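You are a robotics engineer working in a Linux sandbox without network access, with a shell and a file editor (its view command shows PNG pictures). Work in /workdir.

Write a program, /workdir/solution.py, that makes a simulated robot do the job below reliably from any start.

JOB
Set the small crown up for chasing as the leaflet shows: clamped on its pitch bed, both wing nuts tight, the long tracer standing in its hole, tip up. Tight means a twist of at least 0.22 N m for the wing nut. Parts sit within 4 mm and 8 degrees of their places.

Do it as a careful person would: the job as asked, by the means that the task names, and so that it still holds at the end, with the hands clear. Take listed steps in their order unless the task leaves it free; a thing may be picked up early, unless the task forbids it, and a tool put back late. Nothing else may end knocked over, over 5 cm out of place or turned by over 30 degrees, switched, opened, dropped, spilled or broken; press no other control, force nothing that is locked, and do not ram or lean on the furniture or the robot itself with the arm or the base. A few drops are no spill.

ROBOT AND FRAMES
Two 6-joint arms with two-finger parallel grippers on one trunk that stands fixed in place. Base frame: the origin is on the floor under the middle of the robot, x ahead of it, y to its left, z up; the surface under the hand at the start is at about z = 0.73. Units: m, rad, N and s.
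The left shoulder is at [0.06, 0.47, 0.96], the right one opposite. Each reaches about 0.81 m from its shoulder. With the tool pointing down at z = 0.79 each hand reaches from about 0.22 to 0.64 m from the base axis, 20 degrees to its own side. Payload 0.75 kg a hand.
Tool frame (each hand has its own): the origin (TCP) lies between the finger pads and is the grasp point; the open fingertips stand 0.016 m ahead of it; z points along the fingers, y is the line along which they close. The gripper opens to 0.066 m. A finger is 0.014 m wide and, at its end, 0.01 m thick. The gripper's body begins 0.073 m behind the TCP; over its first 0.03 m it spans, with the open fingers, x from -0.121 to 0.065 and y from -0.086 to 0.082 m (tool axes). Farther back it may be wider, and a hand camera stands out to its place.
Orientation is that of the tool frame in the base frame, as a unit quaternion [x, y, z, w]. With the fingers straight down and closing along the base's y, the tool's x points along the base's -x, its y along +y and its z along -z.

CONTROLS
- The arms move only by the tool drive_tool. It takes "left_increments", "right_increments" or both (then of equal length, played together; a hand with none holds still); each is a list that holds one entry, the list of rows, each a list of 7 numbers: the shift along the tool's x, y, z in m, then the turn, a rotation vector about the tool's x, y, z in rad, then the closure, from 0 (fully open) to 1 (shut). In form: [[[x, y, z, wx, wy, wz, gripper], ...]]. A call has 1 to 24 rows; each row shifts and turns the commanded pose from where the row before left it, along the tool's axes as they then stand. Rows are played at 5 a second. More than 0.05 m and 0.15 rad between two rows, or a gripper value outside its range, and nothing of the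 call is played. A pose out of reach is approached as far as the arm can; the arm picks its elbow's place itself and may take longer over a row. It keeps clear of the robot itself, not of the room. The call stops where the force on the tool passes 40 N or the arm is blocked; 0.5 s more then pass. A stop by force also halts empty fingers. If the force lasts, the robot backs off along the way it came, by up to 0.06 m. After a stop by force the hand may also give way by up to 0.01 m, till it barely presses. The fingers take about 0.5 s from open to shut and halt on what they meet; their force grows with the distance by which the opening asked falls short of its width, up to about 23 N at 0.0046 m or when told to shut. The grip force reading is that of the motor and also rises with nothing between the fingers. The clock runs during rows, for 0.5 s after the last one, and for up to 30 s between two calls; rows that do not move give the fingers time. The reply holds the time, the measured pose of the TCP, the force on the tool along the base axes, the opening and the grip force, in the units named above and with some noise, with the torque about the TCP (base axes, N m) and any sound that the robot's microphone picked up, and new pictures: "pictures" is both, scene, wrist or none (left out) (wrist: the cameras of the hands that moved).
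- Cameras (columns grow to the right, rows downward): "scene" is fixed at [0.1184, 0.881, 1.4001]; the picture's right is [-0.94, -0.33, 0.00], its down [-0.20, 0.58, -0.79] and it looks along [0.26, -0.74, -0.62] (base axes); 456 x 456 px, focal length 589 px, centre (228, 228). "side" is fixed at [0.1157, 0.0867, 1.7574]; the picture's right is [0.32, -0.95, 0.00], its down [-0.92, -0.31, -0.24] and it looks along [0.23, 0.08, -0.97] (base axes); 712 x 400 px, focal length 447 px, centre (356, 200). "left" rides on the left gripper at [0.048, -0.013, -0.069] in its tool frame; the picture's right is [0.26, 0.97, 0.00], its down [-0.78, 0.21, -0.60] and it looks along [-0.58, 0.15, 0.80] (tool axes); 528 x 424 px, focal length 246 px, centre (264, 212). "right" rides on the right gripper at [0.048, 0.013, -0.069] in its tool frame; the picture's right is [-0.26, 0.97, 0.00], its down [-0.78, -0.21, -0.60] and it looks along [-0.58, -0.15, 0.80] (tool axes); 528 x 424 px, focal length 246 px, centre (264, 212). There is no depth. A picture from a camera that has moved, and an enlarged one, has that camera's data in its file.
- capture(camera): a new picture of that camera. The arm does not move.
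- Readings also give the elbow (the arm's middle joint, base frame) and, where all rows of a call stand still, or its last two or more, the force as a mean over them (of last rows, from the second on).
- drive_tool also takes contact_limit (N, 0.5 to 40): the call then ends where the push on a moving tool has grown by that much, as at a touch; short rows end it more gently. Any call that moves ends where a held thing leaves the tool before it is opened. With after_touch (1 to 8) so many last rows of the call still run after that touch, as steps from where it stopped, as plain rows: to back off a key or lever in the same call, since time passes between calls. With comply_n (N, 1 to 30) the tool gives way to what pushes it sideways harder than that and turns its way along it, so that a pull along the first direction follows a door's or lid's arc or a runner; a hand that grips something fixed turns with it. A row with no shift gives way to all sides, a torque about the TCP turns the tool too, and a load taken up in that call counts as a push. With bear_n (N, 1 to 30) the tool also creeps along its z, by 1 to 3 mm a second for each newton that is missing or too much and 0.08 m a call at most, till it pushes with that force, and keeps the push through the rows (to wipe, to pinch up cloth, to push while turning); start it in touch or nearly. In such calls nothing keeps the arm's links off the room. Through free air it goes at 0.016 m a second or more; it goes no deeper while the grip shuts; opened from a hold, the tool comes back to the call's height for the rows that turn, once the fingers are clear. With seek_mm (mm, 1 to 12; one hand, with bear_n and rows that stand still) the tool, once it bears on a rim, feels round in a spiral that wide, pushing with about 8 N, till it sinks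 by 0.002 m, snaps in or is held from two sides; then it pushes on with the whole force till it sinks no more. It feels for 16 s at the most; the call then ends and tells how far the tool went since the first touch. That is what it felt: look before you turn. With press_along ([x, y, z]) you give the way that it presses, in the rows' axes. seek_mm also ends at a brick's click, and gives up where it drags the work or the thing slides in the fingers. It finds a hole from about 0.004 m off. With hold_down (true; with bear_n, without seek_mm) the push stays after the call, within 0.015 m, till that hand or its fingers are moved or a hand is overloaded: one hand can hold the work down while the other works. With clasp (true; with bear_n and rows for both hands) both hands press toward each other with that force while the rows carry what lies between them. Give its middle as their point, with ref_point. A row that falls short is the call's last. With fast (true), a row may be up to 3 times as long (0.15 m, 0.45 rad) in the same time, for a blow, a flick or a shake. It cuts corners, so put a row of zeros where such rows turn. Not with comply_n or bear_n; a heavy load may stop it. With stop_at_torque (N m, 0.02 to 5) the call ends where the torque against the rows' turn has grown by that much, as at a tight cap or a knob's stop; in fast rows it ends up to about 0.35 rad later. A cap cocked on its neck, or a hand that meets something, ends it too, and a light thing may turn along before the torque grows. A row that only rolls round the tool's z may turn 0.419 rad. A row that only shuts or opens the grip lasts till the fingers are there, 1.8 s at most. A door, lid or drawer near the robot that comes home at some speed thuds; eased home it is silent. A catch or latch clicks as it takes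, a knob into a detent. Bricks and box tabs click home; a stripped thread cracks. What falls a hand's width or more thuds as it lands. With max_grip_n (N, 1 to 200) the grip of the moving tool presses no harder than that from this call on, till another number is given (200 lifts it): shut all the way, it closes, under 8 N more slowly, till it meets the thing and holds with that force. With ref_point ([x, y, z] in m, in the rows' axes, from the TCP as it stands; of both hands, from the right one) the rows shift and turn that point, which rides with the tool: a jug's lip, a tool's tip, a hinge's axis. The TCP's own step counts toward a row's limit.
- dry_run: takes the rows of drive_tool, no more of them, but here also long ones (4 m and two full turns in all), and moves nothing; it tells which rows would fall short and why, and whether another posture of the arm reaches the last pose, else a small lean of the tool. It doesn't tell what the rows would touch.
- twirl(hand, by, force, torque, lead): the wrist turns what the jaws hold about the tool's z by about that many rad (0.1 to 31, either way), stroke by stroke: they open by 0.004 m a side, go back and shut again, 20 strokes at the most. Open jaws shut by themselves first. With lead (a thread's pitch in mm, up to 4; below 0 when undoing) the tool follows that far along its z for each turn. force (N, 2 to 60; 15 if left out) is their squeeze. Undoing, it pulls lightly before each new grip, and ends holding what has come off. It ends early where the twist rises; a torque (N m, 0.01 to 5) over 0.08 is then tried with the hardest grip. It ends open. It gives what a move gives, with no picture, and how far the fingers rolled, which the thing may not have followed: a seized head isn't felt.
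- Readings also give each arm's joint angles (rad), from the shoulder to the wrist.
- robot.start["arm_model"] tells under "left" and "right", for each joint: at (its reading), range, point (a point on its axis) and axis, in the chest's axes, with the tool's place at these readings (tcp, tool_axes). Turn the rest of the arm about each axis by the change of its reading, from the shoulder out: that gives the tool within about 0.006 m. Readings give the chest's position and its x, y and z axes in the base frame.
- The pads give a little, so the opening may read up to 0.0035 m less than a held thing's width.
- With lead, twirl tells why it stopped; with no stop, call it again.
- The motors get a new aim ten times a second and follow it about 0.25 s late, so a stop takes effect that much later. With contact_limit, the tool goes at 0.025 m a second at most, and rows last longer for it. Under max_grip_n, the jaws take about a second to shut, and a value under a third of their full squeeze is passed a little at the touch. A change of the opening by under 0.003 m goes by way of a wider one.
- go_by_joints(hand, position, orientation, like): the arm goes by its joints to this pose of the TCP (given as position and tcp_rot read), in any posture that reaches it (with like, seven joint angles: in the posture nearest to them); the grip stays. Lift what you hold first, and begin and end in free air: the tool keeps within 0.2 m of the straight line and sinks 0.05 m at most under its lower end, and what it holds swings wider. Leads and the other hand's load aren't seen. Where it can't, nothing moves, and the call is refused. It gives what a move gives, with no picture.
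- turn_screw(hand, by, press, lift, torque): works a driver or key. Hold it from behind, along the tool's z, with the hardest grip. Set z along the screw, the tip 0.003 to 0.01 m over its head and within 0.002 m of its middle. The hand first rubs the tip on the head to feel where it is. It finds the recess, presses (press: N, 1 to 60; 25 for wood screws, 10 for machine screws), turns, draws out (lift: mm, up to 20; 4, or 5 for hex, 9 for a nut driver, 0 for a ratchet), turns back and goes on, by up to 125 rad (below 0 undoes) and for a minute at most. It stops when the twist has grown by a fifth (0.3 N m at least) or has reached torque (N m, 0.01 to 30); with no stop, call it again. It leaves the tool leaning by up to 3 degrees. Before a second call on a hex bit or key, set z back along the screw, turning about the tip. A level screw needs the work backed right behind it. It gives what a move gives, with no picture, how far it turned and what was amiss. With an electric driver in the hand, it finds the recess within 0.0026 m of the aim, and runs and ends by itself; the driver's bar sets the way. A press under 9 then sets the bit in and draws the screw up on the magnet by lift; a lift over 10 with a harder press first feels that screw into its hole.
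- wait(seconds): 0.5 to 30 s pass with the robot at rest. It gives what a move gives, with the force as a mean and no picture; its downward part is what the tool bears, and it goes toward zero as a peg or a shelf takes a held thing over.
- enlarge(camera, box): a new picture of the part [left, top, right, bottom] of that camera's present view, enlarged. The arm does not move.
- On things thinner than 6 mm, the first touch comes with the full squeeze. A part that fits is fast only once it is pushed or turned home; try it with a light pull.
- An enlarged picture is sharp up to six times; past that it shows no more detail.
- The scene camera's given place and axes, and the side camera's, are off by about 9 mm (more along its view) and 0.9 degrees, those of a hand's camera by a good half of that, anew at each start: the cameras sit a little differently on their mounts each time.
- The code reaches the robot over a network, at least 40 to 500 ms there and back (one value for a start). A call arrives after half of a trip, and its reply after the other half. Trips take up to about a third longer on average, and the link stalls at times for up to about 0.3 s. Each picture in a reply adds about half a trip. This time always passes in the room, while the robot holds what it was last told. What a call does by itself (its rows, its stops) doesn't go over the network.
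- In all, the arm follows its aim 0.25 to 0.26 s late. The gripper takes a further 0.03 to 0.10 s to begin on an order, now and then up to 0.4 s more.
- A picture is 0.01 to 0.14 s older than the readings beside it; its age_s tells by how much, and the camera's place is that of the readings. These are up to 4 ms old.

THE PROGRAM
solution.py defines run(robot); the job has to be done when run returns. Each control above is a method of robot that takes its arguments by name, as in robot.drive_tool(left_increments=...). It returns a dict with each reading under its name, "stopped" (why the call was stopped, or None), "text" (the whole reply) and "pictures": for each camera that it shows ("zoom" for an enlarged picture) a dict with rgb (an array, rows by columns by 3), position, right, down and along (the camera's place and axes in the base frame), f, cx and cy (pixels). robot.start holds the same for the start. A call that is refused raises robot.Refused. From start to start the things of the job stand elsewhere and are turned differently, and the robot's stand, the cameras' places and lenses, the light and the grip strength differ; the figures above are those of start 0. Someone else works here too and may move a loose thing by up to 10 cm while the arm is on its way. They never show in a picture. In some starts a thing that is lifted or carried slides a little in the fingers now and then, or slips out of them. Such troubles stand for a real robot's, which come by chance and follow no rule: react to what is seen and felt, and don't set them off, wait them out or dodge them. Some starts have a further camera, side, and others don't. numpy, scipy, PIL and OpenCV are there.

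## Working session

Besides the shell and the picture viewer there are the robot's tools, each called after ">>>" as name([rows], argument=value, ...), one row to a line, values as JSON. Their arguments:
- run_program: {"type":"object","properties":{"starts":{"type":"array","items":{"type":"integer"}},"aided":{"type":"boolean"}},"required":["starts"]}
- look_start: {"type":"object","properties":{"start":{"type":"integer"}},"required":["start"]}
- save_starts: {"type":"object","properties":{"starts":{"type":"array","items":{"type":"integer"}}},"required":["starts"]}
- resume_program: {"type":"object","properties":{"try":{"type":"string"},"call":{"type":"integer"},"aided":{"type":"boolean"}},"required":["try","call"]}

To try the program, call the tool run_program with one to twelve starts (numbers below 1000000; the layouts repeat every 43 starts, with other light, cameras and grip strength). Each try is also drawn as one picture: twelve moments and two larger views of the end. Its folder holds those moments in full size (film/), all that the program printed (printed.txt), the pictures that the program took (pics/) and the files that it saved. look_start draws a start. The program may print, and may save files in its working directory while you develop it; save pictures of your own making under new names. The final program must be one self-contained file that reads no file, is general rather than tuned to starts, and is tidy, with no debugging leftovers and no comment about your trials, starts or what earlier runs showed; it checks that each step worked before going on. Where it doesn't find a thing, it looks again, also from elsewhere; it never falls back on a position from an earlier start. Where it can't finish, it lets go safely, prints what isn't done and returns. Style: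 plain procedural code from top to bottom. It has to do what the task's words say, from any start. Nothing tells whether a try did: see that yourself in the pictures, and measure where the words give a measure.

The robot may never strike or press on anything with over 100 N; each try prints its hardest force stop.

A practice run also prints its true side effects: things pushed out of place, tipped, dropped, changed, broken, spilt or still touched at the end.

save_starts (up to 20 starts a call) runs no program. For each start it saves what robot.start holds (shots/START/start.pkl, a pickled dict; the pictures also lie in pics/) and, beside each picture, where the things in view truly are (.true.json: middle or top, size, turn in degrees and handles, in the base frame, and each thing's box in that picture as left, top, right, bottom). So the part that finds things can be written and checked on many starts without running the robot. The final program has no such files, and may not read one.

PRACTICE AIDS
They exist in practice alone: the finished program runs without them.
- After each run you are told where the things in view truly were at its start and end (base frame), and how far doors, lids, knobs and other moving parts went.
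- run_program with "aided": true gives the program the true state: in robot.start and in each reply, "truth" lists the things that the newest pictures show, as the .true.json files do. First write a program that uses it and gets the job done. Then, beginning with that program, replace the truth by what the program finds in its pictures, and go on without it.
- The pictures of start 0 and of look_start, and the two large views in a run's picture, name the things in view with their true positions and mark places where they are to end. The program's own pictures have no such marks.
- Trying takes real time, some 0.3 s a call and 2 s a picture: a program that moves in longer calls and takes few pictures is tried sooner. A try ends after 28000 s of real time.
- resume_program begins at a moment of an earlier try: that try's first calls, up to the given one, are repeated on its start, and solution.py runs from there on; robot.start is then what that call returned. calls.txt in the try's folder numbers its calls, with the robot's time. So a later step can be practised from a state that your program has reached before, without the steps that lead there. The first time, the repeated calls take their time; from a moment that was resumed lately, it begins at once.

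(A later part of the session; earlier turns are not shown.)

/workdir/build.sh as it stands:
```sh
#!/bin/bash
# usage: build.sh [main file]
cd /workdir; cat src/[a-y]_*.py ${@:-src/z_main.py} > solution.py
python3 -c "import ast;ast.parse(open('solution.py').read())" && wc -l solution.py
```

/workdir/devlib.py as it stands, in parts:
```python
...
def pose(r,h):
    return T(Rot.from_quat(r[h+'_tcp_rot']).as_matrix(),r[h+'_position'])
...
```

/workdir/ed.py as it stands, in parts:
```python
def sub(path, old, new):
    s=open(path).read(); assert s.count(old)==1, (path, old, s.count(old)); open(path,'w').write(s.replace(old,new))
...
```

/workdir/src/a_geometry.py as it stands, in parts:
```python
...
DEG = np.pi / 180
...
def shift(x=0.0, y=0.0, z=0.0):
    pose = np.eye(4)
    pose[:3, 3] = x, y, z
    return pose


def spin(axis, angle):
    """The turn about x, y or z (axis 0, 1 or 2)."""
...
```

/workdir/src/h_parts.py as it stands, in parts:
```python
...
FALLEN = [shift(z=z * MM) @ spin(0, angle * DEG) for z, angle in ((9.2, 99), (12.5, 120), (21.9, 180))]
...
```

```bash
cd /workdir; cat src/h_parts.py src/j_plan.py
```

```text
# ---------------------------------------------------------------- the loose parts: how they rest, are held and end

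PINCH = np.array([0, 0, 10]) * MM
ALONG_X = spin(2, 90 * DEG) @ DOWN
LYING = spin(1, 90 * DEG)
# A fallen nut lies on the side of its hub, on the hub's top rim and both wings, or on its wings alone.
FALLEN = [shift(z=z * MM) @ spin(0, angle * DEG) for z, angle in ((9.2, 99), (12.5, 120), (21.9, 180))]
# Let go on the rim of its hub like this, a nut falls upright.
ON_RIM = shift(z=0.0032) @ spin(0, 20 * DEG)
ON_EDGE = spin(0, 90 * DEG)
# Let go at this slant, a bar that stood on its edge falls on its pad.
SLANT = shift(z=0.011) @ spin(0, 38 * DEG)
UPSIDE_DOWN = spin(0, 180 * DEG)


def pinches(point, way, width, lean, cost=0.0, slack=20, deep=16, step=10, flips=(0, 180), swings=(0,), squares=False,
            rough=False):
    """Grasps at a point of a part (mm), the open fingertips reaching no more than `deep` below it.

    `way` turns the upright tool into the part's frame. From there it leans in the fingers' plane by up to `lean`
    degrees and swings across it. 'approach' is the tool's pose on the lying part and 'tool' that on the held one; they
    differ where flat sides square the part in the fingers. A rough grasp leaves in doubt how the part sits in them,
    and only serves to bring it to a better place.
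    """
    gap, grasps = min(width + slack, 66), []
    tips = np.array(oblong((-7, 7), (-gap / 2 - 10, gap / 2 + 10), 6))
    for angle, swing, flip in itertools.product(range(-lean, lean + 1, step), swings, flips):
        turn = spin(1, angle * DEG) @ spin(0, swing * DEG)
        frame = shift(*np.array(point) * MM) @ way @ shift(z=min(deep - apply(turn, tips)[:, 2].max(), 0) * MM) @ turn
        grip = spin(2, flip * DEG) @ shift(*-PINCH)
        grasps.append(dict(approach=frame @ grip, tool=frame @ spin(0, -swing * squares * DEG) @ grip,
                           width=width * MM, gap=gap * MM, cost=cost, rough=rough, blind=False))
    return grasps


def turns(pose, count):
    return [pose @ spin(2, 2 * np.pi * k / count) for k in range(count)]


BED_GRASPS = [*pinches((0, 0, 22), ALONG_X, 55.6, 50),
              *pinches((0, -8, 22), ALONG_X, 55.6, 20, 0.3),
              *pinches((0, 0, 17), ALONG_X, 55.6, 40, 3, step=20, swings=(-10, 10), squares=True)]
CROWN_GRASPS = [*pinches((0, 0, 14), LYING, 57.5, 40),
                *pinches((0, 0, 14), LYING, 57.5, 40, 2, step=20, swings=(-15, 15))]
# A crown that stands on its base is taken from any side.
CROWN_GRASPS += [dict(grasp, approach=turn @ grasp['approach']) for turn in turns(np.eye(4), 12)
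                 for grasp in pinches((0, 0, 14), spin(1, 45 * DEG), 57.5, 5, 3)]
BAR_GRASPS = [*pinches((-34, 0, 6.5), DOWN, 24, 50, deep=7.5, flips=[0]),
              *pinches((34, 0, 6.5), DOWN, 24, 50, deep=7.5, flips=[180])]
# Held in these ways, the bar does not show the camera well how it sits lengthwise.
BAR_GRASPS += [dict(grasp, blind=True) for grasp in (
    *pinches((0, 0, 6.5), DOWN, 24, 40, 1.5, deep=7.5),
    *(grasp for x in (-60, 60) for grasp in pinches((x, 0, 6.5), DOWN, 24, 40, 2.5, 14, 7.5, 20)),
    *(grasp for x in (-45, 0, 45)
      for grasp in pinches((x, 0, 6.5), DOWN, 24, 30, 3, 11, 8, 15, swings=(-11, 11), squares=True)))]
BAR_GRASPS += [dict(grasp, tool=SLANT @ grasp['tool']) for x in range(-60, 61, 30)
               for grasp in pinches((x, 10, 5), inv(ON_EDGE) @ DOWN, 13, 10, 1, 13, 6, rough=True)]
# A bar that lies upside down is taken by either end to be turned over, or elsewhere to be brought into the open.
BAR_GRASPS += [dict(grasp, approach=turn @ grasp['approach']) for turn in turns(np.eye(4), 2)
               for grasp in pinches((-66, 0, 4.5), UPSIDE_DOWN @ DOWN, 24, 45, 0, 16, 5.7, 9)]
BAR_GRASPS += [grasp for x in (-40, 0, 40) for grasp in
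               pinches((x, 0, 4.5), UPSIDE_DOWN @ DOWN, 24, 30, 1, 14, 5.7, 15, swings=(-11, 0, 11), squares=True,
                       rough=True)]
NUT_GRASPS = [*pinches((0, 0, 17), ALONG_X, 40.8, 50, 0, 16),
              *pinches((0, 0, 8.5), DOWN, 17.5, 50, 0.5, 16, 7),
              *(grasp for yaw in (-22, 22)
                for grasp in pinches((0, 0, 8.5), spin(2, yaw * DEG) @ DOWN, 17.5, 45, 1.2, 20, 7, 15)),
              *(grasp for yaw in (-45, 45)
                for grasp in pinches((0, 0, 8.5), spin(2, yaw * DEG) @ DOWN, 17.5, 45, 1.5, 28, 7, 15, rough=True)),
              *(grasp for x in (-15.5, 15.5) for grasp in pinches((x, 0, 17), DOWN, 3.8, 45, 2.5, 12, 15, 15,
                                                                  swings=(-35, -18, 18, 35), squares=True, rough=True))]
for fallen in FALLEN:
    level = inv(fallen) @ shift(*fallen[:3, 3])
    NUT_GRASPS += pinches((0, 0, 17), level @ ALONG_X, 40.8, 55, 0.8, 12, apply(fallen, (0, 0, 0.017))[2] / MM - 1.3,
                          rough=True)
    NUT_GRASPS += [grasp for yaw in range(-60, 61, 30) for grasp in
                   pinches((0, 0, 9), level @ spin(2, yaw * DEG) @ DOWN, 20, 45, 3, 28, 7, 15, rough=True)]
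TRACER_GRASPS = [grasp for way in (LYING, spin(2, -90 * DEG) @ LYING) for grasp in (
    *pinches((0, 0, -2), way, 9.8, 55, deep=3.6, step=5),
    *pinches((0, 0, -30), way, 9.8, 40, 2, 14, 3.6, 20),
    *pinches((0, 0, 18), way, 9.8, 40, 2, 14, 3.6, 20),
    *pinches((0, 0, -2), way, 9.8, 40, 3, 10, 3.6, 20, swings=(-12, 12), squares=True))]

# rests: how a part lies on a flat top; perches: how on its stands; footprint: the half sizes of what it stands on;
# sure: the score from which a fit counts as the part; mouth: how far over its place it meets what it is set into;
# foot: its point that goes in first; play: how far over its place it may be let go; marks: the points that have to be
# within the leeway of their places; wobble: by how many degrees it may turn in the fingers, about the tool's axes.
KINDS = {
    'bed': dict(shape=BED, colour='pitch', grasps=BED_GRASPS, rests=[np.eye(4)], perches=[], footprint=(0.028, 0.055),
                sure=0.5, zoom=4, mouth=0.008, foot=(0, 0, 0), play=0.007, wobble=(0.01, 6, 0.01),
                marks=oblong((-0.028, 0.028), (-0.055, 0.055), 0), leeway=0.0038),
    'crown': dict(shape=CROWN, colour='silver', grasps=CROWN_GRASPS,
                  rests=[shift(z=0.0265) @ spin(1, 80 * DEG), shift(z=0.047) @ UPSIDE_DOWN],
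                  perches=[shift(z=0.035) @ LYING], footprint=(0.05, 0.05), sure=0.45, zoom=1, mouth=0.012,
                  foot=(0, 0, 0), play=0.005, wobble=(2, 6, 2), marks=[(0, 0, -0.025), (0, 0, 0.025)], leeway=0.0035),
    'bar': dict(shape=BAR, colour='wood', grasps=BAR_GRASPS,
                rests=[shift(z=0.003), shift(z=0.012) @ ON_EDGE, shift(z=0.0117) @ UPSIDE_DOWN],
                perches=[shift(z=0.012)], footprint=(0.03, 0.012), sure=0.55, zoom=4, mouth=0.021, foot=(0, 0, 0),
                play=0.005, wobble=(2, 6, 2), marks=[(-0.068, 0, 0), (0.068, 0, 0)], leeway=0.003),
    'nut': dict(shape=NUT, colour='brass', grasps=NUT_GRASPS, rests=[np.eye(4), *FALLEN], perches=[],
                footprint=(0.012, 0.012), sure=0.48, zoom=4, mouth=0.002, foot=(0, 0, 0), play=0.002, wobble=(5, 6, 6),
                marks=[(0, 0, 0)], leeway=0.0026),
    'tracer': dict(shape=TRACER, colour='steel', grasps=TRACER_GRASPS, rests=turns(shift(z=0.0049) @ LYING, 4)[:2],
                   perches=[shift(z=0.019) @ LYING], footprint=(0.047, 0.005), sure=0.48, zoom=4, mouth=0.021,
                   foot=(0, 0, -0.047), play=0.008, wobble=(2, 6, 2), marks=[(0, 0, -0.02)], leeway=0.004),
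}
# The heights of the tops of the work on which these parts may come to lie when they slip: the crown's and the bar's.
LEDGES, OVER_BENCH = {'bar': 0.1, 'nut': 0.1147}, 0.08


def inner_points(shape, low, high):
    """About 300 points spread through the shape."""
    points = np.random.default_rng(0).uniform(low, high, (4000, 3))
    depths = [(points @ part['faces'][:, :3].T + part['faces'][:, 3]).max(1) for part in shape
              if part['faces'] is not None]
    return points[np.min(depths, 0) < -0.0008][:300]


def new_thing(name, kind):
    shape = KINDS[kind]['shape']
    corners = np.vstack([part['corners'] for part in shape])
    low, high = corners.min(0), corners.max(0)
    THINGS[name] = dict(KINDS[kind], name=name, kind=kind, pose=None, last=None, taken=None, seated=False,
                        middle=(low + high) / 2, size=norm(high - low) / 2, inner=inner_points(shape, low, high))
    return THINGS[name]


# ---------------------------------------------------------------- planning grasps and places in between

HOVER, MOVE_COST, BASE_TOP, STEEP = 0.045, 3.0, 0.0316, 82


def open_gap(grasp, letting_go=False):
    return min(grasp['width'] + 0.006, 0.066) if letting_go else grasp['gap']


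def reach_costs(hand, tools):
    """How awkward these tool poses, and the hovers over them, are for the arm; infinite where it cannot take them."""
    lean = np.arccos(np.clip(-tools[..., 2, 2], -1, 1))
    costs = np.where(lean < 62 * DEG, (lean / 0.7) ** 2, np.inf)
    for height in (0, HOVER):
        reached = costs < np.inf
        angles = angles_for(hand, shift(z=height) @ tools[reached])
        margin = np.minimum(angles - LOWEST, HIGHEST - angles)
        strain = (np.clip(1 - margin / (0.2, 0.2, 0.35, 0.2, 0.3, 0.3), 0, None) ** 2).sum(-1)
        costs[reached] += np.where((margin > 0.03).all(-1), 0.6 * strain, np.inf)
    return costs


def room_cost(pose, gap, parts):
    """How cramped the open hand is in this pose and on its way there; infinite where it would touch something."""
    points = hand_skin(gap)
    tips = points[:, 2] > 0.005
    points = apply(pose, points)
    below = min(clearance(points[tips] + (0, 0, rise), parts) - (rise > 0) * 0.002 for rise in (0, 0.006, 0.02))
    around = min(clearance(points[~tips] + (0, 0, rise), parts) for rise in (0, 0.015, 0.03))
    if below < 0.0003 or around < 0.003:
        return np.inf
    return max(1 - below / 0.003, 0) ** 2 + 2 * max(1 - around / 0.012, 0) ** 2


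def resting_places(thing, pose):
    """Poses in which the part, from this one, could be put down on the board or the base, clear of everything else."""
    step = 0.06 if thing['kind'] == 'nut' else 0.03
    spots = [(x, y, 0) for x in np.arange(-0.12, 0.19, step) for y in np.arange(-0.33, 0.34, step)]
    spots += [(x, y, BASE_TOP) for x in (-0.06, -0.03, 0, 0.03, 0.06) for y in (-0.055, -0.07, -0.085, -0.1)
              if np.hypot(x, y + 0.085) > 0.025 or thing['kind'] != 'nut']
    corners = np.array(oblong(*((-half, half) for half in thing['footprint']), 0))
    points = shape_skin(thing['shape'])
    parts = obstacles(thing)
    around = {z: [part for part in parts if part[2][2] > z + 0.002] for z in (0, BASE_TOP)}
    rests = [rest for k, rest in enumerate(thing['rests']) if k == 0 or rest[2, :3] @ pose[2, :3] > 0.7]
    if len(rests) > 1:
        rests = {'nut': [ON_RIM, FALLEN[0]], 'bar': [rests[int(pose[2, 2] < -0.7)]]}.get(thing['kind'], rests)
    places = []
    for spot in spots:
        low, high = ((-0.077, -0.115), (0.077, -0.037)) if spot[2] else ((-0.135, -0.355), (0.205, 0.355))
        for place in turns(shift(*spot), 12):
            under = apply(place, corners)[:, :2]
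            if (under > low).all() and (under < high).all():
                place = place if spot[2] else PLACES['bench'] @ place
                places += [place @ rest for rest in rests
                           if clearance(apply(place @ rest, points), around[spot[2]], 0.013) > 0.012]
    return places


def on_end(angle):
    """The bar raised by this many degrees from where it rests, its one end staying on the ground."""
    return shift(0.0825, 0, -0.003) @ spin(1, angle * DEG) @ shift(x=-0.0825)


def hinged(standing, start, angle):
    """The tool's pose when the bar, held standing on its end in the start pose, has swung down to this angle."""
    hinge = apply(inv(standing) @ start, PINCH) + (0.003, 0, 0)
    return shift(*apply(standing @ inv(on_end(STEEP)) @ on_end(angle), hinge) - apply(start, PINCH)) @ start


def turning_places(bar):
    """The poses, nearly upright on one end, from which a bar that lay upside down can be laid on its pad."""
    return [place @ on_end(STEEP) for place in resting_places(bar, np.eye(4))
            if (ground(apply(place, [(-0.04, 0, 0), (0.06, 0, 0), (0.1, 0, 0)])) == 0).all()]


def cheapest_way(costs, goals):
    """The cheapest chain of (pose, hand and grasp, next pose) from pose 0 to one of the poses 1 to `goals`."""
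    to_go = np.full(len(costs), np.inf)
    to_go[1:goals + 1] = 0
    stages = []
    for _ in range(3 if len(costs) > goals + 1 else 1):
        setting = costs + to_go[:, None]
        setting[0] = np.inf
        target = setting.argmin(0)
        taking = costs + setting.min(0) + MOVE_COST
        stages.append((taking.argmin(1), target))
        to_go = taking.min(1)
        to_go[1:goals + 1] = 0
    way, at = [], 0
    for grasp, target in reversed(stages):
        if at == 0 or at > goals:
            way.append((at, grasp[at], target[grasp[at]]))
            at = way[-1][2]
    return to_go[0], way


def floor_costs(thing, places):
    """How cramped each grasp is, in each of these resting places, by the top that the part rests on alone."""
    costs, points = {}, shape_skin(thing['shape'])
    for pose in places:
        if tuple(pose[2].round(4)) not in costs:
            top = shift(z=BASE_TOP * (apply(pose, points)[:, 2].min() > 0.02))
            floor = placed_parts([block((-900, 900), (-900, 900), (-90, 0))], top)
            costs[tuple(pose[2].round(4))] = [room_cost(pose @ grasp['tool'], grasp['gap'], floor)
                                              for grasp in thing['grasps']]
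    return [costs[tuple(pose[2].round(4))] for pose in places]


def way_out(thing):
    """The level shift, in a straight line past everything else, that best takes the part into the open; or None."""
    points, middle = shape_skin(thing['shape']), middle_of(thing, thing['pose'])
    points = apply(thing['pose'], points[np.argsort(points[:, np.ptp(points, axis=0).argmax()])])
    around = [part for part in obstacles(thing) if part[2][2] > points[:, 2].min() + 0.005]
    patch = middle + np.array(oblong((-0.012, 0.012), (-0.012, 0.012), 0))
    least, best = min(clearance(points, around) - 0.002, 0.005), (-np.inf, None)
    for turn in turns(np.eye(4), 72):
        for way in np.arange(0.01, 0.16, 0.01)[:, None] * turn[:3, 0]:
            rooms = [clearance(piece + way, around) for piece in np.array_split(points, 6)]
            x, y, _ = apply(inv(PLACES['bench']), middle + way)
            if min(rooms) < least or not (-0.125 < x < 0.195 and abs(y) < 0.355):
                break
            headroom = clearance(middle + way + [(0, 0, 0.085)], around, 0.11)
            fall = ground(patch).max() - ground(patch + way).min()
            worth = np.mean(rooms) + 0.4 * headroom - 0.04 * norm(way) - 0.5 * fall
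            if worth > best[0] and norm(way) > 0.015:
                best = (worth, way)
    return best[1]


def plan(thing, goals, hands=HANDS, shunned=()):
    """The hand, the grasp and the pose for the part's next move toward one of the goals, and whether that is a goal.

    Shunned are the hands and grasps that have failed, in the goal or else in taking the part up.
    """
    grasps, parts, best = thing['grasps'], obstacles(thing), None
    upside_down = thing['kind'] == 'bar' and thing['pose'][2, 2] < -0.7
    goals = turning_places(thing) if upside_down else goals
    for staged in (False, True):
        places = resting_places(thing, thing['pose']) if staged else []
        places = [place for place in places if norm(between(place, thing['pose']) * (9, 9, 9, 1, 1, 1)) > 0.15]
        poses = np.array([thing['pose'], *goals, *places])
        tools = poses[:, None] @ np.array([grasp['tool'] for grasp in grasps])
        tools[0] = [thing['pose'] @ grasp['approach'] for grasp in grasps]
        rooms = np.array([[0.0] * len(grasps)] * (1 + len(goals)) + floor_costs(thing, places))
        costs = np.stack([reach_costs(hand, tools) + rooms + [grasp['cost'] / 2 for grasp in grasps]
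                          for hand in HANDS], 1)
        at_goal = costs[1:len(goals) + 1]
        at_goal[:] = 2 * at_goal + [2 * MOVE_COST * grasp['blind'] for grasp in grasps]
        at_goal[:, [hand not in hands for hand in HANDS]] = np.inf
        at_goal[..., [grasp['rough'] for grasp in grasps]] = np.inf
        for in_goal, hand, grasp in shunned:
            (at_goal if in_goal else costs[:1])[:, HANDS.index(hand), grasp] += 1.5 * (1 + in_goal)
        known = set()
        for _ in range(1500):
            cost, way = cheapest_way(costs.reshape(len(poses), -1), len(goals))
            new = {(pose, k % len(grasps)) for start, k, end in way for pose in (start, end)} - known
            if not new or cost == np.inf:
                break
            known |= new
            for pose, k in new:
                room = room_cost(tools[pose, k], open_gap(grasps[k], 0 < pose <= len(goals)), parts)
                if upside_down and 0 < pose <= len(goals):
                    room += room_cost(hinged(poses[pose], tools[pose, k], 26), grasps[k]['gap'], parts)
                costs[pose, :, k] += max(room - rooms[pose, k], 0)
        if cost < np.inf and not new:
            _, k, end = way[0]
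            best = dict(hand=HANDS[k // len(grasps)], grasp=k % len(grasps), start=poses[0], pose=poses[end],
                        last=end <= len(goals) and not upside_down, cost=cost)
            if cost < 2 * MOVE_COST + 0.3:
                break
    return best
```

```bash
cd /workdir; cat src/k_handle.py; cat an88.py
```

```text
# ---------------------------------------------------------------- picking up and putting down

EMPTY, FINGERTIPS = 0.0012, np.array([0, 0, 0.016])


def rise(hand, by=HOVER):
    slide(hand, shift(z=by) @ tool(hand), 0.008, rest=1)


def held_pose(hand):
    return tool(hand) @ ARMS[hand]['held']['in_hand']


def still_held(hand):
    """Tells whether the fingers still hold their part; notes if it has to be looked for, or has turned in them."""
    thing, gap = ARMS[hand]['held'], NOW[hand + '_finger_gap']
    if thing is not None and gap < EMPTY:
        thing['last'] = middle_of(thing, held_pose(hand)) * (1, 1, 0) + (0, 0, 0.015)
        ARMS[hand]['held'] = None
    elif thing is not None and abs(gap - thing['grasp']['width']) > 0.007:
        thing['grasp'] = dict(thing['grasp'], width=gap, rough=True)
    return ARMS[hand]['held'] is not None


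def check_held(hand, view=None):
    """Finds anew how the held part sits in the fingers; tells whether that could be seen.

    Only if it does not sit as it did are other ways tried, and of these only such as stick in nothing.
    """
    if not still_held(hand) or ARMS[hand]['held']['grasp']['rough']:
        return False
    view = view or snap(hand)
    thing, pinch = ARMS[hand]['held'], view['tool'] @ shift(*PINCH)
    spread, parts = spread_of(view['tool'], (3, 1, 3), thing['wobble']), obstacles()
    score, pose = 0.0, None
    for margin, shifts, swings in ((0, [0], [0]), (0.15, (-0.005, 0, 0.005), range(-36, 37, 12))):
        starts = [pinch @ shift(x, 0, z) @ spin(1, swing * DEG) @ shift(*-PINCH) @ thing['in_hand']
                  for x in shifts for z in shifts for swing in swings]
        starts = [start for _, start in match(view, thing, starts, spread, (16, 8, 4, 3))
                  if not margin or clearance(corners_of(thing, start), parts) > -0.003]
        if starts:
            near = close_up(hand, view, corners_of(thing, starts[0]), min(thing['zoom'], 2))
            best = match(near, thing, starts[:3], spread, (12, 6, 4, 3))[0]
            score, pose = best if best[0] >= score + margin else (score, pose)
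        if score >= thing['sure']:
            break
    if score > 0.7 * thing['sure']:
        thing['in_hand'] = inv(view['tool']) @ pose
    return score > 0.7 * thing['sure']


def lift(hand, by=HOVER):
    """Lifts the held part, but sets it back and lets go where it sticks; tells whether it is still in the hand."""
    start, thing = tool(hand), ARMS[hand]['held']
    rise(hand, by)
    short = start[2, 3] + by - tool(hand)[2, 3]
    if still_held(hand) and (short > 0.022 or (short > 0.009 and NOW[hand + '_force'][2] < -13)):
        slide(hand, shift(z=0.002) @ start, 0.008, rest=1)
        let_go(hand)
        forget(thing)
    return ARMS[hand]['held'] is not None


def approach(hand, thing, on_part, gap):
    """Takes the open hand over this pose on the part; tells whether it got there and sees the part still in place."""
    park(OTHER[hand])
    ARMS[hand]['grip'] = grip_for(gap)
    return travel(hand, shift(z=HOVER) @ thing['pose'] @ on_part) and confirm(hand, snap(hand), thing)


def take(hand, thing, grasp):
    """Picks the part up; tells whether it is in the hand."""
    if not approach(hand, thing, grasp['approach'], grasp['gap']):
        return False
    goal = thing['pose'] @ grasp['approach']
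    if not has_room(hand, goal, grasp['gap'], thing):
        return False
    slide(hand, shift(z=0.021) @ goal, 0.008, rest=1)
    if lower(hand, goal, PINCH) > 0.0035:
        rise(hand)
        look_round(goal[:3, 3])
        return False
    set_grip(hand, 1.0)
    gap = NOW[hand + '_finger_gap']
    if gap < EMPTY or not (grasp['rough'] or -0.005 < gap - grasp['width'] < 0.004):
        set_grip(hand, grip_for(grasp['gap']))
        rise(hand)
        forget(thing)
        return False
    off = to_pose(to_six(inv(tool(hand)) @ goal) * (1, 0, 1, 0, 1, 0))
    thing.update(in_hand=off @ inv(grasp['tool']), grasp=grasp, taken=thing['pose'], pose=None, seated=False)
    ARMS[hand]['held'] = thing
    return lift(hand)


def has_room(hand, pose, gap, but=None):
    """Whether the arm reaches this pose of the tool, and the hover over it, without pressing on anything."""
    return (pose[2, 2] < -np.cos(67 * DEG) and in_range(angles_for(hand, np.array([pose, shift(z=HOVER) @ pose]))).all()
            and clearance(apply(pose, hand_skin(gap)), obstacles(but)) > -0.002)


def drag(thing):
    """Draws a part that no grasp reaches into the open, the shut fingers bearing on its top; tells whether it tried."""
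    way, parts, choices = way_out(thing), obstacles(thing), []
    if way is None:
        return False
    top = shift(*middle_of(thing, thing['pose'])[:2], corners_of(thing, thing['pose'])[:, 2].max())
    for hand, lean, turn in itertools.product(HANDS, (0, 12, 24, 36), turns(DOWN, 12)):
        pose = top @ spin(2, heading(hand, top[:3, 3])) @ spin(1, -lean * DEG) @ turn @ shift(*-FINGERTIPS)
        path = np.array([shift(*way * share) @ pose for share in (0, 0.5, 1)])
        cost = reach_costs(hand, path).max()
        if cost < np.inf:
            choices.append((cost + max(room_cost(at, 0, parts) for at in path), hand, pose))
    cost, hand, pose = min(choices, key=lambda choice: choice[0], default=(np.inf, None, None))
    if cost == np.inf:
        return False
    on_part = inv(thing['pose']) @ pose
    if not approach(hand, thing, on_part, 0.05):
        return True
    pose = thing['pose'] @ on_part
    ARMS[hand]['grip'] = 1.0
    slide(hand, shift(z=0.015) @ pose, 0.008, rest=1)
    if 0.003 < lower(hand, shift(z=-0.015) @ pose, FINGERTIPS) < 0.02:
        aim, way = ARMS[hand]['aim'], (read_tool(hand) @ inv(tool(hand)))[:3, :3] @ way
        shares = np.linspace(0, 1.15, int(norm(way) / 0.004))
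        play(hand, [shift(*way * share) @ aim for share in (0, 0, *shares)], bear_n=5)
        ARMS[hand].update(aim=read_tool(hand), adrift=True)
    rise(hand)
    forget(thing)
    return True


def let_go(hand):
    """Opens the fingers as far as there is room, and lifts the hand off."""
    thing, gap = ARMS[hand]['held'], ARMS[hand]['held']['grasp']['gap']
    if clearance(apply(tool(hand), hand_skin(gap)), obstacles()) < 0:
        gap = open_gap(thing['grasp'], True)
    thing['pose'], ARMS[hand]['held'] = held_pose(hand), None
    set_grip(hand, grip_for(gap))
    if thing['grasp']['rough']:
        slide(hand, tool(hand) @ shift(z=-0.02), 0.008)
    rise(hand)


def carry_over(hand, poses):
    """Carries the held part over the first of the poses that suits the way it sits in the fingers; returns that."""
    thing, gap = ARMS[hand]['held'], NOW[hand + '_finger_gap']
    for attempt in range(4):
        if not still_held(hand) or thing['grasp']['rough']:
            return None
        pose = next((pose for pose in poses if has_room(hand, pose @ inv(thing['in_hand']), gap)), None)
        if pose is None:
            return None
        if carry(hand, shift(z=HOVER) @ pose @ inv(thing['in_hand'])):
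            before, view = thing['in_hand'], snap(hand)
            sighted = sight_base(hand, view)
            if not check_held(hand, view):
                return None
            change = between(before, thing['in_hand'])
            if attempt == 0 and not sighted:
                check_clamp(hand)
            elif norm(change[:3]) < 0.004 and norm(change[3:]) < 5 * DEG:
                return pose
    return None


def sink(hand, pose, mouth=0.0, sure=True):
    """Lowers the held part from over a pose, letting it be guided below the mouth; returns how far above it stays.

    Unless it is sure how the part sits in the fingers, the whole way is felt in short steps.
    """
    thing = ARMS[hand]['held']
    goal = pose @ inv(thing['in_hand'])
    if sure:
        slide(hand, shift(z=max(mouth + 0.016, 0.021)) @ goal, 0.008, rest=1)
    return lower(hand, shift(z=-0.001) @ goal, apply(thing['in_hand'], thing['foot']), mouth - 0.004,
                 np.clip(mouth - 0.0025, 0.0025, 0.0065) if mouth else np.inf) - 0.001


def lay_flat(hand, standing):
    """Swings the bar that stands on its end down onto its pad, the fingers serving as a hinge."""
    bar, start = ARMS[hand]['held'], tool(hand)
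    for angle in range(STEEP - 8, 10, -8):
        pose = hinged(standing, start, angle)
        if not (has_room(hand, shift(z=-0.008) @ pose, NOW[hand + '_finger_gap']) and slide(hand, pose, learn=False)):
            break
    bar['grasp'] = dict(bar['grasp'], rough=True)


def put_down(hand, pose=None):
    """Lays the held part down: in this pose if it can, else where it came from or in the nearest free place."""
    thing = ARMS[hand]['held']
    places = sorted(resting_places(thing, thing['taken']), key=lambda place: norm(between(thing['taken'], place)))
    places = [pose] * (pose is not None) + [place for place in (thing['taken'], *places) if place[2, 3] < OVER_BENCH]
    for _ in range(4):
        gap, in_hand = NOW[hand + '_finger_gap'], thing['in_hand']
        pose = next((pose for pose in places if has_room(hand, shift(z=0.003) @ pose @ inv(in_hand), gap)),
                    thing['taken'] @ thing['grasp']['approach'] @ in_hand)
        arrived = carry(hand, shift(z=HOVER) @ pose @ inv(in_hand))
        sure = check_held(hand)
        if not still_held(hand):
            return
        if norm(between(in_hand, thing['in_hand'])[3:]) < 12 * DEG:
            if arrived and sink(hand, pose, sure=sure) < 0.008:
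                break
            rise(hand, 0.02)
            places = [place for place in places if norm(place[:3, 3] - pose[:3, 3]) > 0.05]
    else:
        sink(hand, shift(z=-0.1) @ held_pose(hand), sure=False)
    if still_held(hand):
        if thing['kind'] == 'bar' and pose[2, 0] < -0.9:
            lay_flat(hand, pose)
            pose = pose @ inv(on_end(STEEP))
        let_go(hand)
        thing['pose'] = pose
        if thing['grasp']['rough']:
            forget(thing)


def is_at(thing, pose, goal, play=0.003):
    """Whether the part in this pose sits in the goal, or no more than `play` straight over it."""
    off = apply(pose, thing['marks']) - apply(goal, thing['marks'])
    return norm(off[:, :2]).max() < thing['leeway'] and -0.004 < off[:, 2].min() and off[:, 2].max() < play


def is_seated(hand, thing, goals, sides=(None, 0, 80, -80)):
    """Looks whether the part sits in one of the goals, from the first of these sides that shows it (None: from here)."""
    place = middle_of(thing, goals[0])
    for turn in sides:
        thing.update(pose=goals[0], seated=True)
        view = snap(hand) if turn is None else look(hand, place, 0.18, roll=heading(hand, place) + turn * DEG, lean=0.3)
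        if view is not None and confirm(hand, view, thing, goals[1:]):
            thing['seated'] = any(is_at(thing, thing['pose'], goal) for goal in goals)
            return thing['seated']
        ARMS[hand]['grip'] = 0.0
    thing.update(pose=None, last=place, seated=False)
    return False


def insert(hand, goals):
    """Sets the held part into the first goal that suits, and lets go; tells whether it is seen to sit there."""
    thing = ARMS[hand]['held']
    for x, y in ((0, 0), (0, 0), (1, 0), (-1, 0), (0, 1), (0, -1)):
        pose = carry_over(hand, goals)
        if pose is None:
            break
        left = sink(hand, shift(x * 0.0012, y * 0.0012) @ pose, thing['mouth'])
        check_held(hand)
        if still_held(hand) and not thing['grasp']['rough'] and is_at(thing, held_pose(hand), pose, thing['play']):
            let_go(hand)
            return is_seated(hand, thing, [pose, *goals])
        lift(hand, HOVER - left)
    if still_held(hand) or norm((thing['last'] - middle_of(thing, goals[0]))[:2]) > 0.035:
        return False
    set_grip(hand, 0.0)
    return all(is_seated(hand, thing, goals, sides) for sides in ((None, 0), (80, -80)))


def seat(thing, goals, hands=HANDS):
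    """Brings the part into one of its goals by as many moves as it takes; returns the hand that did it, or None."""
    shunned, missed = [], None
    for _ in range(14):
        if not find([thing]):
            return None
        if missed and norm(between(missed['start'], thing['pose'])[:3]) < 0.005:
            shunned.append((False, missed['hand'], missed['grasp']))
        move, missed = plan(thing, goals, hands, shunned), None
        if move is None:
            look_round(middle_of(thing, thing['pose']))
            if thing['pose'] is None or not (plan(thing, goals, hands, shunned) or drag(thing)):
                return None
            continue
        hand = move['hand']
        if not take(hand, thing, thing['grasps'][move['grasp']]):
            missed = move
        elif not (check_held(hand) and move['last']):
            if still_held(hand):
                put_down(hand, None if move['last'] else move['pose'])
            missed = move
        elif insert(hand, sorted(goals, key=lambda goal: norm(between(goal, move['pose'])))):
            return hand
        else:
            if not check_clamp(hand) and still_held(hand):
                shunned.append((True, hand, move['grasp']))
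            if still_held(hand):
                put_down(hand)
    return None
from an19 import *
import dev
seed=int(sys.argv[1]); rng=np.random.default_rng(seed)
def drag_ok(t):
    dev.approach=lambda *a:False
    return drag(t)
for s in map(int,sys.argv[2:]):
    c=fake(s); t=THINGS['nut1']
    for n in ('bed','crown','bar'): THINGS[n].update(pose=GOALS[n][0],seated=True)
    while True:
        x,y=rng.uniform(-.13,.2),rng.uniform(-.2,.15); k=rng.integers(0,4)
        g=ground(np.array([x,y,0])+np.array(oblong((-.015,.015),(-.015,.015),0)))
        pose=shift(x,y,g[0])@spin(2,rng.uniform(0,7))@t['rests'][k]
        if np.ptp(g)==0 and g[0]<.04 and clearance(apply(shift(z=.002)@pose,shape_skin(NUT)),obstacles(t))>0: break
    t['pose']=pose; txt='%d %s rest%d %s'%(s,c[:2],k,(pose[:3,3]*1e3).round()); t0=time.time()
    hands=[h for h in HANDS if turning_pose(h,shift(.068,.046,NUT_HOME)) is not None]
    for k in range(7):
        p=plan(t,GOALS['nut1'],hands)
        if p is None:
            w=way_out(t)
            if not drag_ok(t): txt+=' STUCK %s'%(w if w is None else (w*1e3).round()); break
            t['pose']=shift(*w)@t['pose']; m=middle_of(t,t['pose']); dz=ground(m[None])[0]-ground((m-w)[None])[0]; t['pose']=shift(z=dz)@t['pose']
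            txt+=' | drag %s'%(np.r_[w[:2],dz]*1e3).round(); continue
        G=t['grasps'][p['grasp']]
        txt+=' | %s w%d%s t%d'%(p['hand'][0],G['width']*1e3,'R'*G['rough'],np.arccos(p['pose'][2,2])/DEG)
        t['pose']=p['pose']
        if p['last']: txt+=' DONE'; break
        if .5<p['pose'][2,2]<.99: t['pose']=p['pose']@inv(ON_RIM)
    print(txt,'%.0fs'%(time.time()-t0),flush=True)
```

```bash
cd /workdir; cat ed.py; python3 - <<'E'
from ed import *
sub('src/j_plan.py',"""        rests = {'nut': [ON_RIM, FALLEN[0]], 'bar': [rests[int(pose[2, 2] < -0.7)]]}.get(thing['kind'], rests)
""","""        rests = {'nut': [ON_RIM, ON_HUB], 'bar': [rests[int(pose[2, 2] < -0.7)]]}.get(thing['kind'], rests)
""")
sub('src/h_parts.py',"""# Let go on the rim of its hub like this, a nut falls upright.
ON_RIM = shift(z=0.0032) @ spin(0, 20 * DEG)
""","""# Let go in the first of these poses, a nut falls upright; in the second, on the side of its hub.
ON_RIM, ON_HUB = shift(z=0.0032) @ spin(0, 20 * DEG), shift(z=0.004) @ FALLEN[0]
""")
E
sed -i "s/^        if .5<p\['pose'\]\[2,2\]<.99: t\['pose'\]=p\['pose'\]@inv(ON_RIM)/&\n        elif -.3<p['pose'][2,2]<0: t['pose']=shift(z=-.004)@p['pose']/" an88.py
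sed -i "s/k=rng.integers(0,4)/k=int(os.environ.get('REST',rng.integers(0,4)))/; 1a import os" an88.py
cat dev.py | head -20; ./build.sh exp/harness.py exp/aid.py exp/full.py
(REST=3 OMP_NUM_THREADS=1 timeout 500 python3 an88.py 1 0 1 2 3 4 5 > o1.txt 2>&1 &) ; REST=3 OMP_NUM_THREADS=1 timeout 500 python3 an88.py 2 6 7 8 9 10 11 > o2.txt 2>&1; sleep 20; cat o1.txt o2.txt
```

```text
def sub(path, old, new):
    s=open(path).read(); assert s.count(old)==1, (path, old, s.count(old)); open(path,'w').write(s.replace(old,new))
def cut(path, start, end, new):
    s=open(path).read(); a=s.index(start); b=s.index(end,a+1) if end else len(s); open(path,'w').write(s[:a]+new+s[b:])
import glob,os,pickle,sys
for f in sorted(glob.glob('/workdir/src/[a-y]_*.py')): exec(compile(open(f).read(),f,'exec'))
from mont import mont
from plot import plot
import devlib as dl
from vis0 import pics
np.set_printoptions(precision=3,suppress=True,linewidth=200)
def overlay(view,items,scale=1,cols=((0,255,0),(255,0,255),(0,255,255),(255,255,0),(255,0,0))):
    im=cv2.resize(np.clip(view['rgb'],0,255).astype(np.uint8),None,fx=scale,fy=scale,interpolation=cv2.INTER_CUBIC)
    for k,(shape,pose) in enumerate(items):
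        px=edge_points(view,shape,pose,3/scale)[0]
        for u,v in np.round((px+.5)*scale-.5).astype(int): im[v,u]=cols[k%len(cols)]
    return im
def offline_calib(s,n=None):
    """calibrate ARMS from cams.pkl sightings of start s"""
    out=pickle.load(open('cams.pkl','rb'))[s]
    st=pickle.load(open(f'shots/{s}/start.pkl','rb')); set_up_arms(st); B=out[0]['B']
    for h in HANDS:
        ARMS[h]['foot']=inv(B)@ARMS[h]['foot']
        for o in [o for o in out if o['h']==h and o['sc']>.68 and o['n']>200][:n]:
2235 solution.py
0 [0.367, 0.202] rest3 [-27. -52.  54.] | l w40R t99 | l w40R t19 | l w40 t0 DONE 24s
1 [0.367, 0.102] rest3 [ 48. -85.  54.] | r w40R t99 | r w40R t19 | l w40 t0 DONE 19s
2 [0.367, 0.002] rest3 [109. -11.  22.] | drag [70.  0.  0.] | drag [ 0. 20.  0.] | drag [ 0. 20.  0.] | drag [ 0. 20.  0.] | drag [ 0. 20.  0.] | drag [ 0. 20.  0.] | drag [-26. 148.   0.] 83s
3 [0.417, 0.052] rest3 [-77. 139.  22.] | drag [-46.  66.   0.] | drag [ 2. 20.  0.] | drag [ 0. 20.  0.] | drag [ 0. 20.  0.] | drag [ 0. 20.  0.] | l w40R t99 | l w40R t19 57s
4 [0.367, 0.002] rest3 [ 173. -186.   22.] | drag [ 8. 90.  0.] | drag [ 0. 20.  0.] | drag [ 0. 20.  0.] | drag [ 0. 20.  0.] | drag [ 0. 20.  0.] | drag [ 0. 20.  0.] | drag [ 0. 20.  0.] 45s
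6 [0.417, 0.052] rest3 [-44. -96.  54.] | r w40R t99 | r w40R t19 | l w40 t0 DONE 16s
7 [0.367, 0.002] rest3 [-112. -104.   22.] | drag [  -0. -100.    0.] | drag [  31. -116.    0.] | drag [ -5. -19.   0.] | drag [20.  0.  0.] | drag [20.  0.  0.] | drag [20.  0.  0.] | r w40R t99 72s
8 [0.417, 0.002] rest3 [175. -35.  22.] | drag [ 5. 19.  0.] | drag [ 0. 20.  0.] STUCK [ 0. 20.  0.] 36s
9 [0.417, -0.048] rest3 [ -95. -163.   22.] | r w40R t99 | r w40R t19 | r w40 t0 DONE 13s
10 [0.367, 0.002] rest3 [144. -26.  22.] | drag [35. 61.  0.] | drag [ 2. 20.  0.] | drag [ 0. 20.  0.] | drag [ 0. 20.  0.] | drag [-24. 138.   0.] | drag [ 3. 20.  0.] | drag [ 0. 20.  0.] 63s
11 [0.417, 0.052] rest3 [-117.   46.   22.] | drag [  0. 150.   0.] | drag [-7. 19.  0.] | l w40R t99 | l w40R t19 | l w40 t0 DONE 26s
```

```bash
cd /workdir; python3 - <<'E'
from ed import *
sub('src/j_plan.py',"""        rests = {'nut': [ON_RIM, ON_HUB], 'bar': [rests[int(pose[2, 2] < -0.7)]]}.get(thing['kind'], rests)
""","""        upside_down = bool(pose[2, 2] < -0.7)
        rests = {'nut': [ON_RIM, ON_HUB] + [FALLEN[2]] * upside_down, 'bar': [rests[upside_down]]}.get(thing['kind'], rests)
""")
sub('src/j_plan.py',"range(3 if len(costs) > goals + 1 else 1)","range(4 if len(costs) > goals + 1 else 1)")
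E
(REST=3 OMP_NUM_THREADS=1 timeout 500 python3 an88.py 1 0 1 2 3 4 5 > o1.txt 2>&1 &) ; REST=3 OMP_NUM_THREADS=1 timeout 500 python3 an88.py 2 6 7 8 9 10 11 > o2.txt 2>&1; sleep 20; cat o1.txt o2.txt
```

```text
0 [0.367, 0.202] rest3 [-27. -52.  54.] | l w40R t99 | l w40R t19 | l w40 t0 DONE 21s
1 [0.367, 0.102] rest3 [ 48. -85.  54.] | r w40R t99 | r w40R t19 | l w40 t0 DONE 17s
2 [0.367, 0.002] rest3 [109. -11.  22.] | drag [70.  0.  0.] | r w20R t180 | r w40R t99 | r w40R t19 | l w40 t0 DONE 74s
3 [0.417, 0.052] rest3 [-77. 139.  22.] | l w20R t180 | l w40R t99 | l w40R t19 | l w40 t0 DONE 38s
4 [0.367, 0.002] rest3 [ 173. -186.   22.] | r w20R t180 | r w40R t99 | r w40R t19 | l w40 t0 DONE 40s
6 [0.417, 0.052] rest3 [-44. -96.  54.] | r w40R t99 | r w40R t19 | l w40 t0 DONE 15s
7 [0.367, 0.002] rest3 [-112. -104.   22.] | r w20R t180 | r w40R t99 | r w40R t19 | l w40 t0 DONE 45s
8 [0.417, 0.002] rest3 [175. -35.  22.] | r w20R t180 | l w40R t99 | l w40R t19 | l w40 t0 DONE 47s
9 [0.417, -0.048] rest3 [ -95. -163.   22.] | r w40R t99 | r w40R t19 | r w40 t0 DONE 17s
10 [0.367, 0.002] rest3 [144. -26.  22.] | r w20R t180 | r w40R t99 | r w40R t19 | l w40 t0 DONE 40s
11 [0.417, 0.052] rest3 [-117.   46.   22.] | l w20R t180 | l w40R t99 | l w40R t19 | l w40 t0 DONE 45s
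```

```bash
cd /workdir; python3 - <<'E'
from ed import *
sub('src/j_plan.py',"""        upside_down = bool(pose[2, 2] < -0.7)
        rests = {'nut': [ON_RIM, ON_HUB] + [FALLEN[2]] * upside_down, 'bar': [rests[upside_down]]}.get(thing['kind'], rests)
""","""        over = int(pose[2, 2] < -0.7)
        rests = {'nut': [ON_RIM, ON_HUB] + [FALLEN[2]] * over, 'bar': [rests[over]]}.get(thing['kind'], rests)
""")
sub('src/k_handle.py','''"""Looks whether the part sits in one of the goals, from the first of these sides that shows it (None: from here)."""''','''"""Looks whether the part sits in one of the goals, from the first of these sides (None: here) that shows it."""''')
E
awk 'length>120{print FILENAME": "FNR}' src/*.py; ./build.sh exp/harness.py exp/aid.py exp/full.py; cat exp/aid.py exp/full.py
```

```text
2236 solution.py
def tpose(t):
    c=[u for u in TRUTH['start'] if u['name']=='chasing clamp'][0]['centre']
    A=PLACES['bench']@shift(*(np.array(t['centre'])-[c[0],c[1],.745])); y=t.get('yaw',0)*DEG
    k={'pitch bed':'bed','clamp bar':'bar','wing nut':'nut','long tracer':'tracer','small pitch-filled crown':'crown'}.get(t['name'])
    return k,A
def tr(thing,pose=None):
    if 'start' not in TRUTH or not any(u['name']=='chasing clamp' for u in TRUTH['start']): return ''
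    c=[(tpose(t)[1][:3,3],t) for t in TRUTH['last'] if tpose(t)[0]==thing['kind']]
    if not c: return 'T none'
    m=middle_of(thing,pose) if pose is not None else thing['last'] if thing['last'] is not None else np.zeros(3)
    p,t=min(c,key=lambda a:norm(a[0]-m))
    return 'T%s y%s t%s'%((p*1e3).round().astype(int) if pose is None else ((m-p)*1e3).round(1),t.get('yaw'),t.get('tilt'))
def P(*a): print('#%d'%COUNT['n'],*a)
def tag(name):
    if VIEWS: VIEWS[-1].setdefault('tags',[]).append(name)
LAST={}
_match=match
def match(view,thing,*a):
    r=_match(view,thing,*a); LAST['score']=r[0][0] if r else 0; LAST['pose']=r[0][1] if r else None; return r
_refit=refit
def refit(*a):
    r=_refit(*a); LAST['score'],LAST['pose']=r[1:]; return r
_study=study
def study(hand,view,thing,place):
    r=_study(hand,view,thing,place); tag('study '+thing['name']); VIEWS[-1]['fit']=(thing['kind'],LAST['pose'])
    P(' study',thing['name'],'s%.2f'%LAST['score'],'NONE %s'%(place*1e3).round() if r is None else fmt(r),tr(thing,r)); return r
_confirm=confirm
def confirm(hand,view,thing,*o):
    a=thing['pose']; r=_confirm(hand,view,thing,*o); tag('confirm '+thing['name']); VIEWS[-1]['fit']=(thing['kind'],LAST['pose']); d=between(a,LAST['pose'])
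    P(' confirm',thing['name'],r or 'FAIL','s%.2f'%LAST['score'],'moved',(d[:3]*1e3).round(1),(d[3:]/DEG).round(1),tr(thing,thing['pose'])); return r
_ch=check_held
def check_held(hand,view=None):
    t=ARMS[hand]['held']
    if t is None: return _ch(hand,view)
    a=t['in_hand'].copy(); ok=_ch(hand,view)
    if t['grasp']['rough']: P('  rough gap',NOW[hand+'_finger_gap'],tr(t,tool(hand)@t['in_hand'])); return ok
    tag('held '+t['name']); VIEWS[-1]['fit']=(t['kind'],LAST['pose'])
    d=between(a,t['in_hand']); P('  held',ok or 'FAIL','s%.2f'%LAST['score'],'moved',(d[:3]*1e3).round(1),(d[3:]/DEG).round(1),'gap',NOW[hand+'_finger_gap'],'at',fmt(tool(hand)@t['in_hand']),tr(t,tool(hand)@t['in_hand'])); return ok
_sh=still_held
def still_held(hand):
    t=ARMS[hand]['held']; r=_sh(hand)
    if t is not None and not r: P('  LOST',t['name'],(t['last']*1e3).round())
    return r
_sb=sight_base
def sight_base(hand,view):
    c=view['camera'].copy(); ok=_sb(hand,view)
    if ARMS[hand]['held'] is not None: P('  sight',hand,ok,(between(c,view['camera'])*1e3).round(1))
    return ok
_lo=lower
def lower(hand,goal,point,*a,**k):
    n=COUNT['n']; m=_lo(hand,goal,point,*a,**k)
    if LAST.get('quiet'): LAST['low']='%d %s'%(COUNT['n']-n,((apply(tool(hand),point)-apply(goal,point))*1e3).round(1)); return m
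    P('  lower',COUNT['n']-n,((apply(tool(hand),point)-apply(goal,point))*1e3).round(1),(between(goal,tool(hand))[3:]/DEG).round(1),'F',NOW[hand+'_force']); return m
_plan=plan
def plan(thing,*a):
    t0=time.time(); p=_plan(thing,*a); P('plan',thing['name'],p and (p['hand'],'g%d w%d%s l%d>%d'%(p['grasp'],thing['grasps'][p['grasp']]['width']*1e3,'R'*thing['grasps'][p['grasp']]['rough'],*[round(np.arccos(np.clip(-(Q@thing['grasps'][p['grasp']]['tool'])[2,2],-1,1))/DEG) for Q in (thing['pose'],p['pose'])]),fmt(p['pose']),bool(p['last']),round(float(p['cost']),1)),'%.1fs'%(time.time()-t0)); return p
_take=take
def take(hand,thing,grasp):
    r=_take(hand,thing,grasp)
    if not r: P(' TAKE FAILED',thing['name'],NOW[hand+'_finger_gap'])
    return r
_travel=travel
def travel(hand,goal,**k):
    n=COUNT['n']; r=_travel(hand,goal,**k)
    if not r: P(' TRAVEL FAILED',hand,fmt(goal@inv(DOWN)),angles_for(hand,goal),'no route' if n==COUNT['n'] else '')
    return r
_put_down=put_down
def put_down(hand,pose=None):
    P(' put_down','BACK' if pose is None else ''); return _put_down(hand,pose)
_seat=seat
def seat(thing,*a):
    r=_seat(thing,*a); P('SEAT',thing['name'],r or 'FAILED','t',NOW['clock']); checkpoint(thing['name'].replace(' ','_')); return r
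_stroke=stroke
def stroke(hand,nut):
    LAST['quiet']=1; LAST['z']=[]; r=_stroke(hand,nut); LAST['quiet']=0; LAST['stroke']='stroke %s tips %s tw %.2f'%(LAST.get('low'),np.array(LAST['z']).round().astype(int),r); return r
_roll=roll
def roll(hand,*a,**k):
    r=_roll(hand,*a,**k); LAST.setdefault('z',[]).append(apply(tool(hand),(0,0,.016))[2]*1e3); return r
_cc=check_clamp
def check_clamp(hand):
    b=PLACES['bench'].copy(); r=_cc(hand); tag('clamp'); VIEWS[-1]['fit']=None; P(' check_clamp',r and 'MOVED '+fmt(b@inv(PLACES['bench'])),[(t['centre'],t['yaw']) for t in TRUTH.get('last',[]) if t['name']=='chasing clamp']); return r
_see_nut=see_nut
def see_nut(hand,nut,stud):
    r=_see_nut(hand,nut,stud); tag('see '+nut['name']); VIEWS[-1]['fit']=('nut',LAST['pose'])
    P('  ',LAST.pop('stroke',''),'see',r or 'FAIL','s%.2f'%LAST['score'],fmt(LAST['pose']),tr(nut,nut['pose'])); return r
_tighten=tighten
def tighten(hand,nut,stud):
    r=_tighten(hand,nut,stud); P('TIGHTEN',nut['name'],r or 'FAILED','t',NOW['clock']); checkpoint('tight_'+nut['name'].replace(' ','_')); return r
_wiggle=wiggle
def wiggle(hand):
    z=tool(hand)[2,3]; _wiggle(hand); P('   wiggle sank %.1f'%((z-tool(hand)[2,3])*1e3),NOW[hand+'_force'])
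_drag=drag
def drag(thing):
    w=way_out(thing); m=middle_of(thing,thing['pose']); r=_drag(thing); P(' DRAG',thing['name'],r,(m*1e3).round(),None if w is None else (w*1e3).round()); return r
def main(robot):
    to_do = list(STEPS)
    ok = get_ready(robot.start); checkpoint('ready')
    if ok: do_steps(to_do)
    leave()
    print('RESULT', to_do or 'OK', 'calls', COUNT['n'], 't', NOW['clock'])
```

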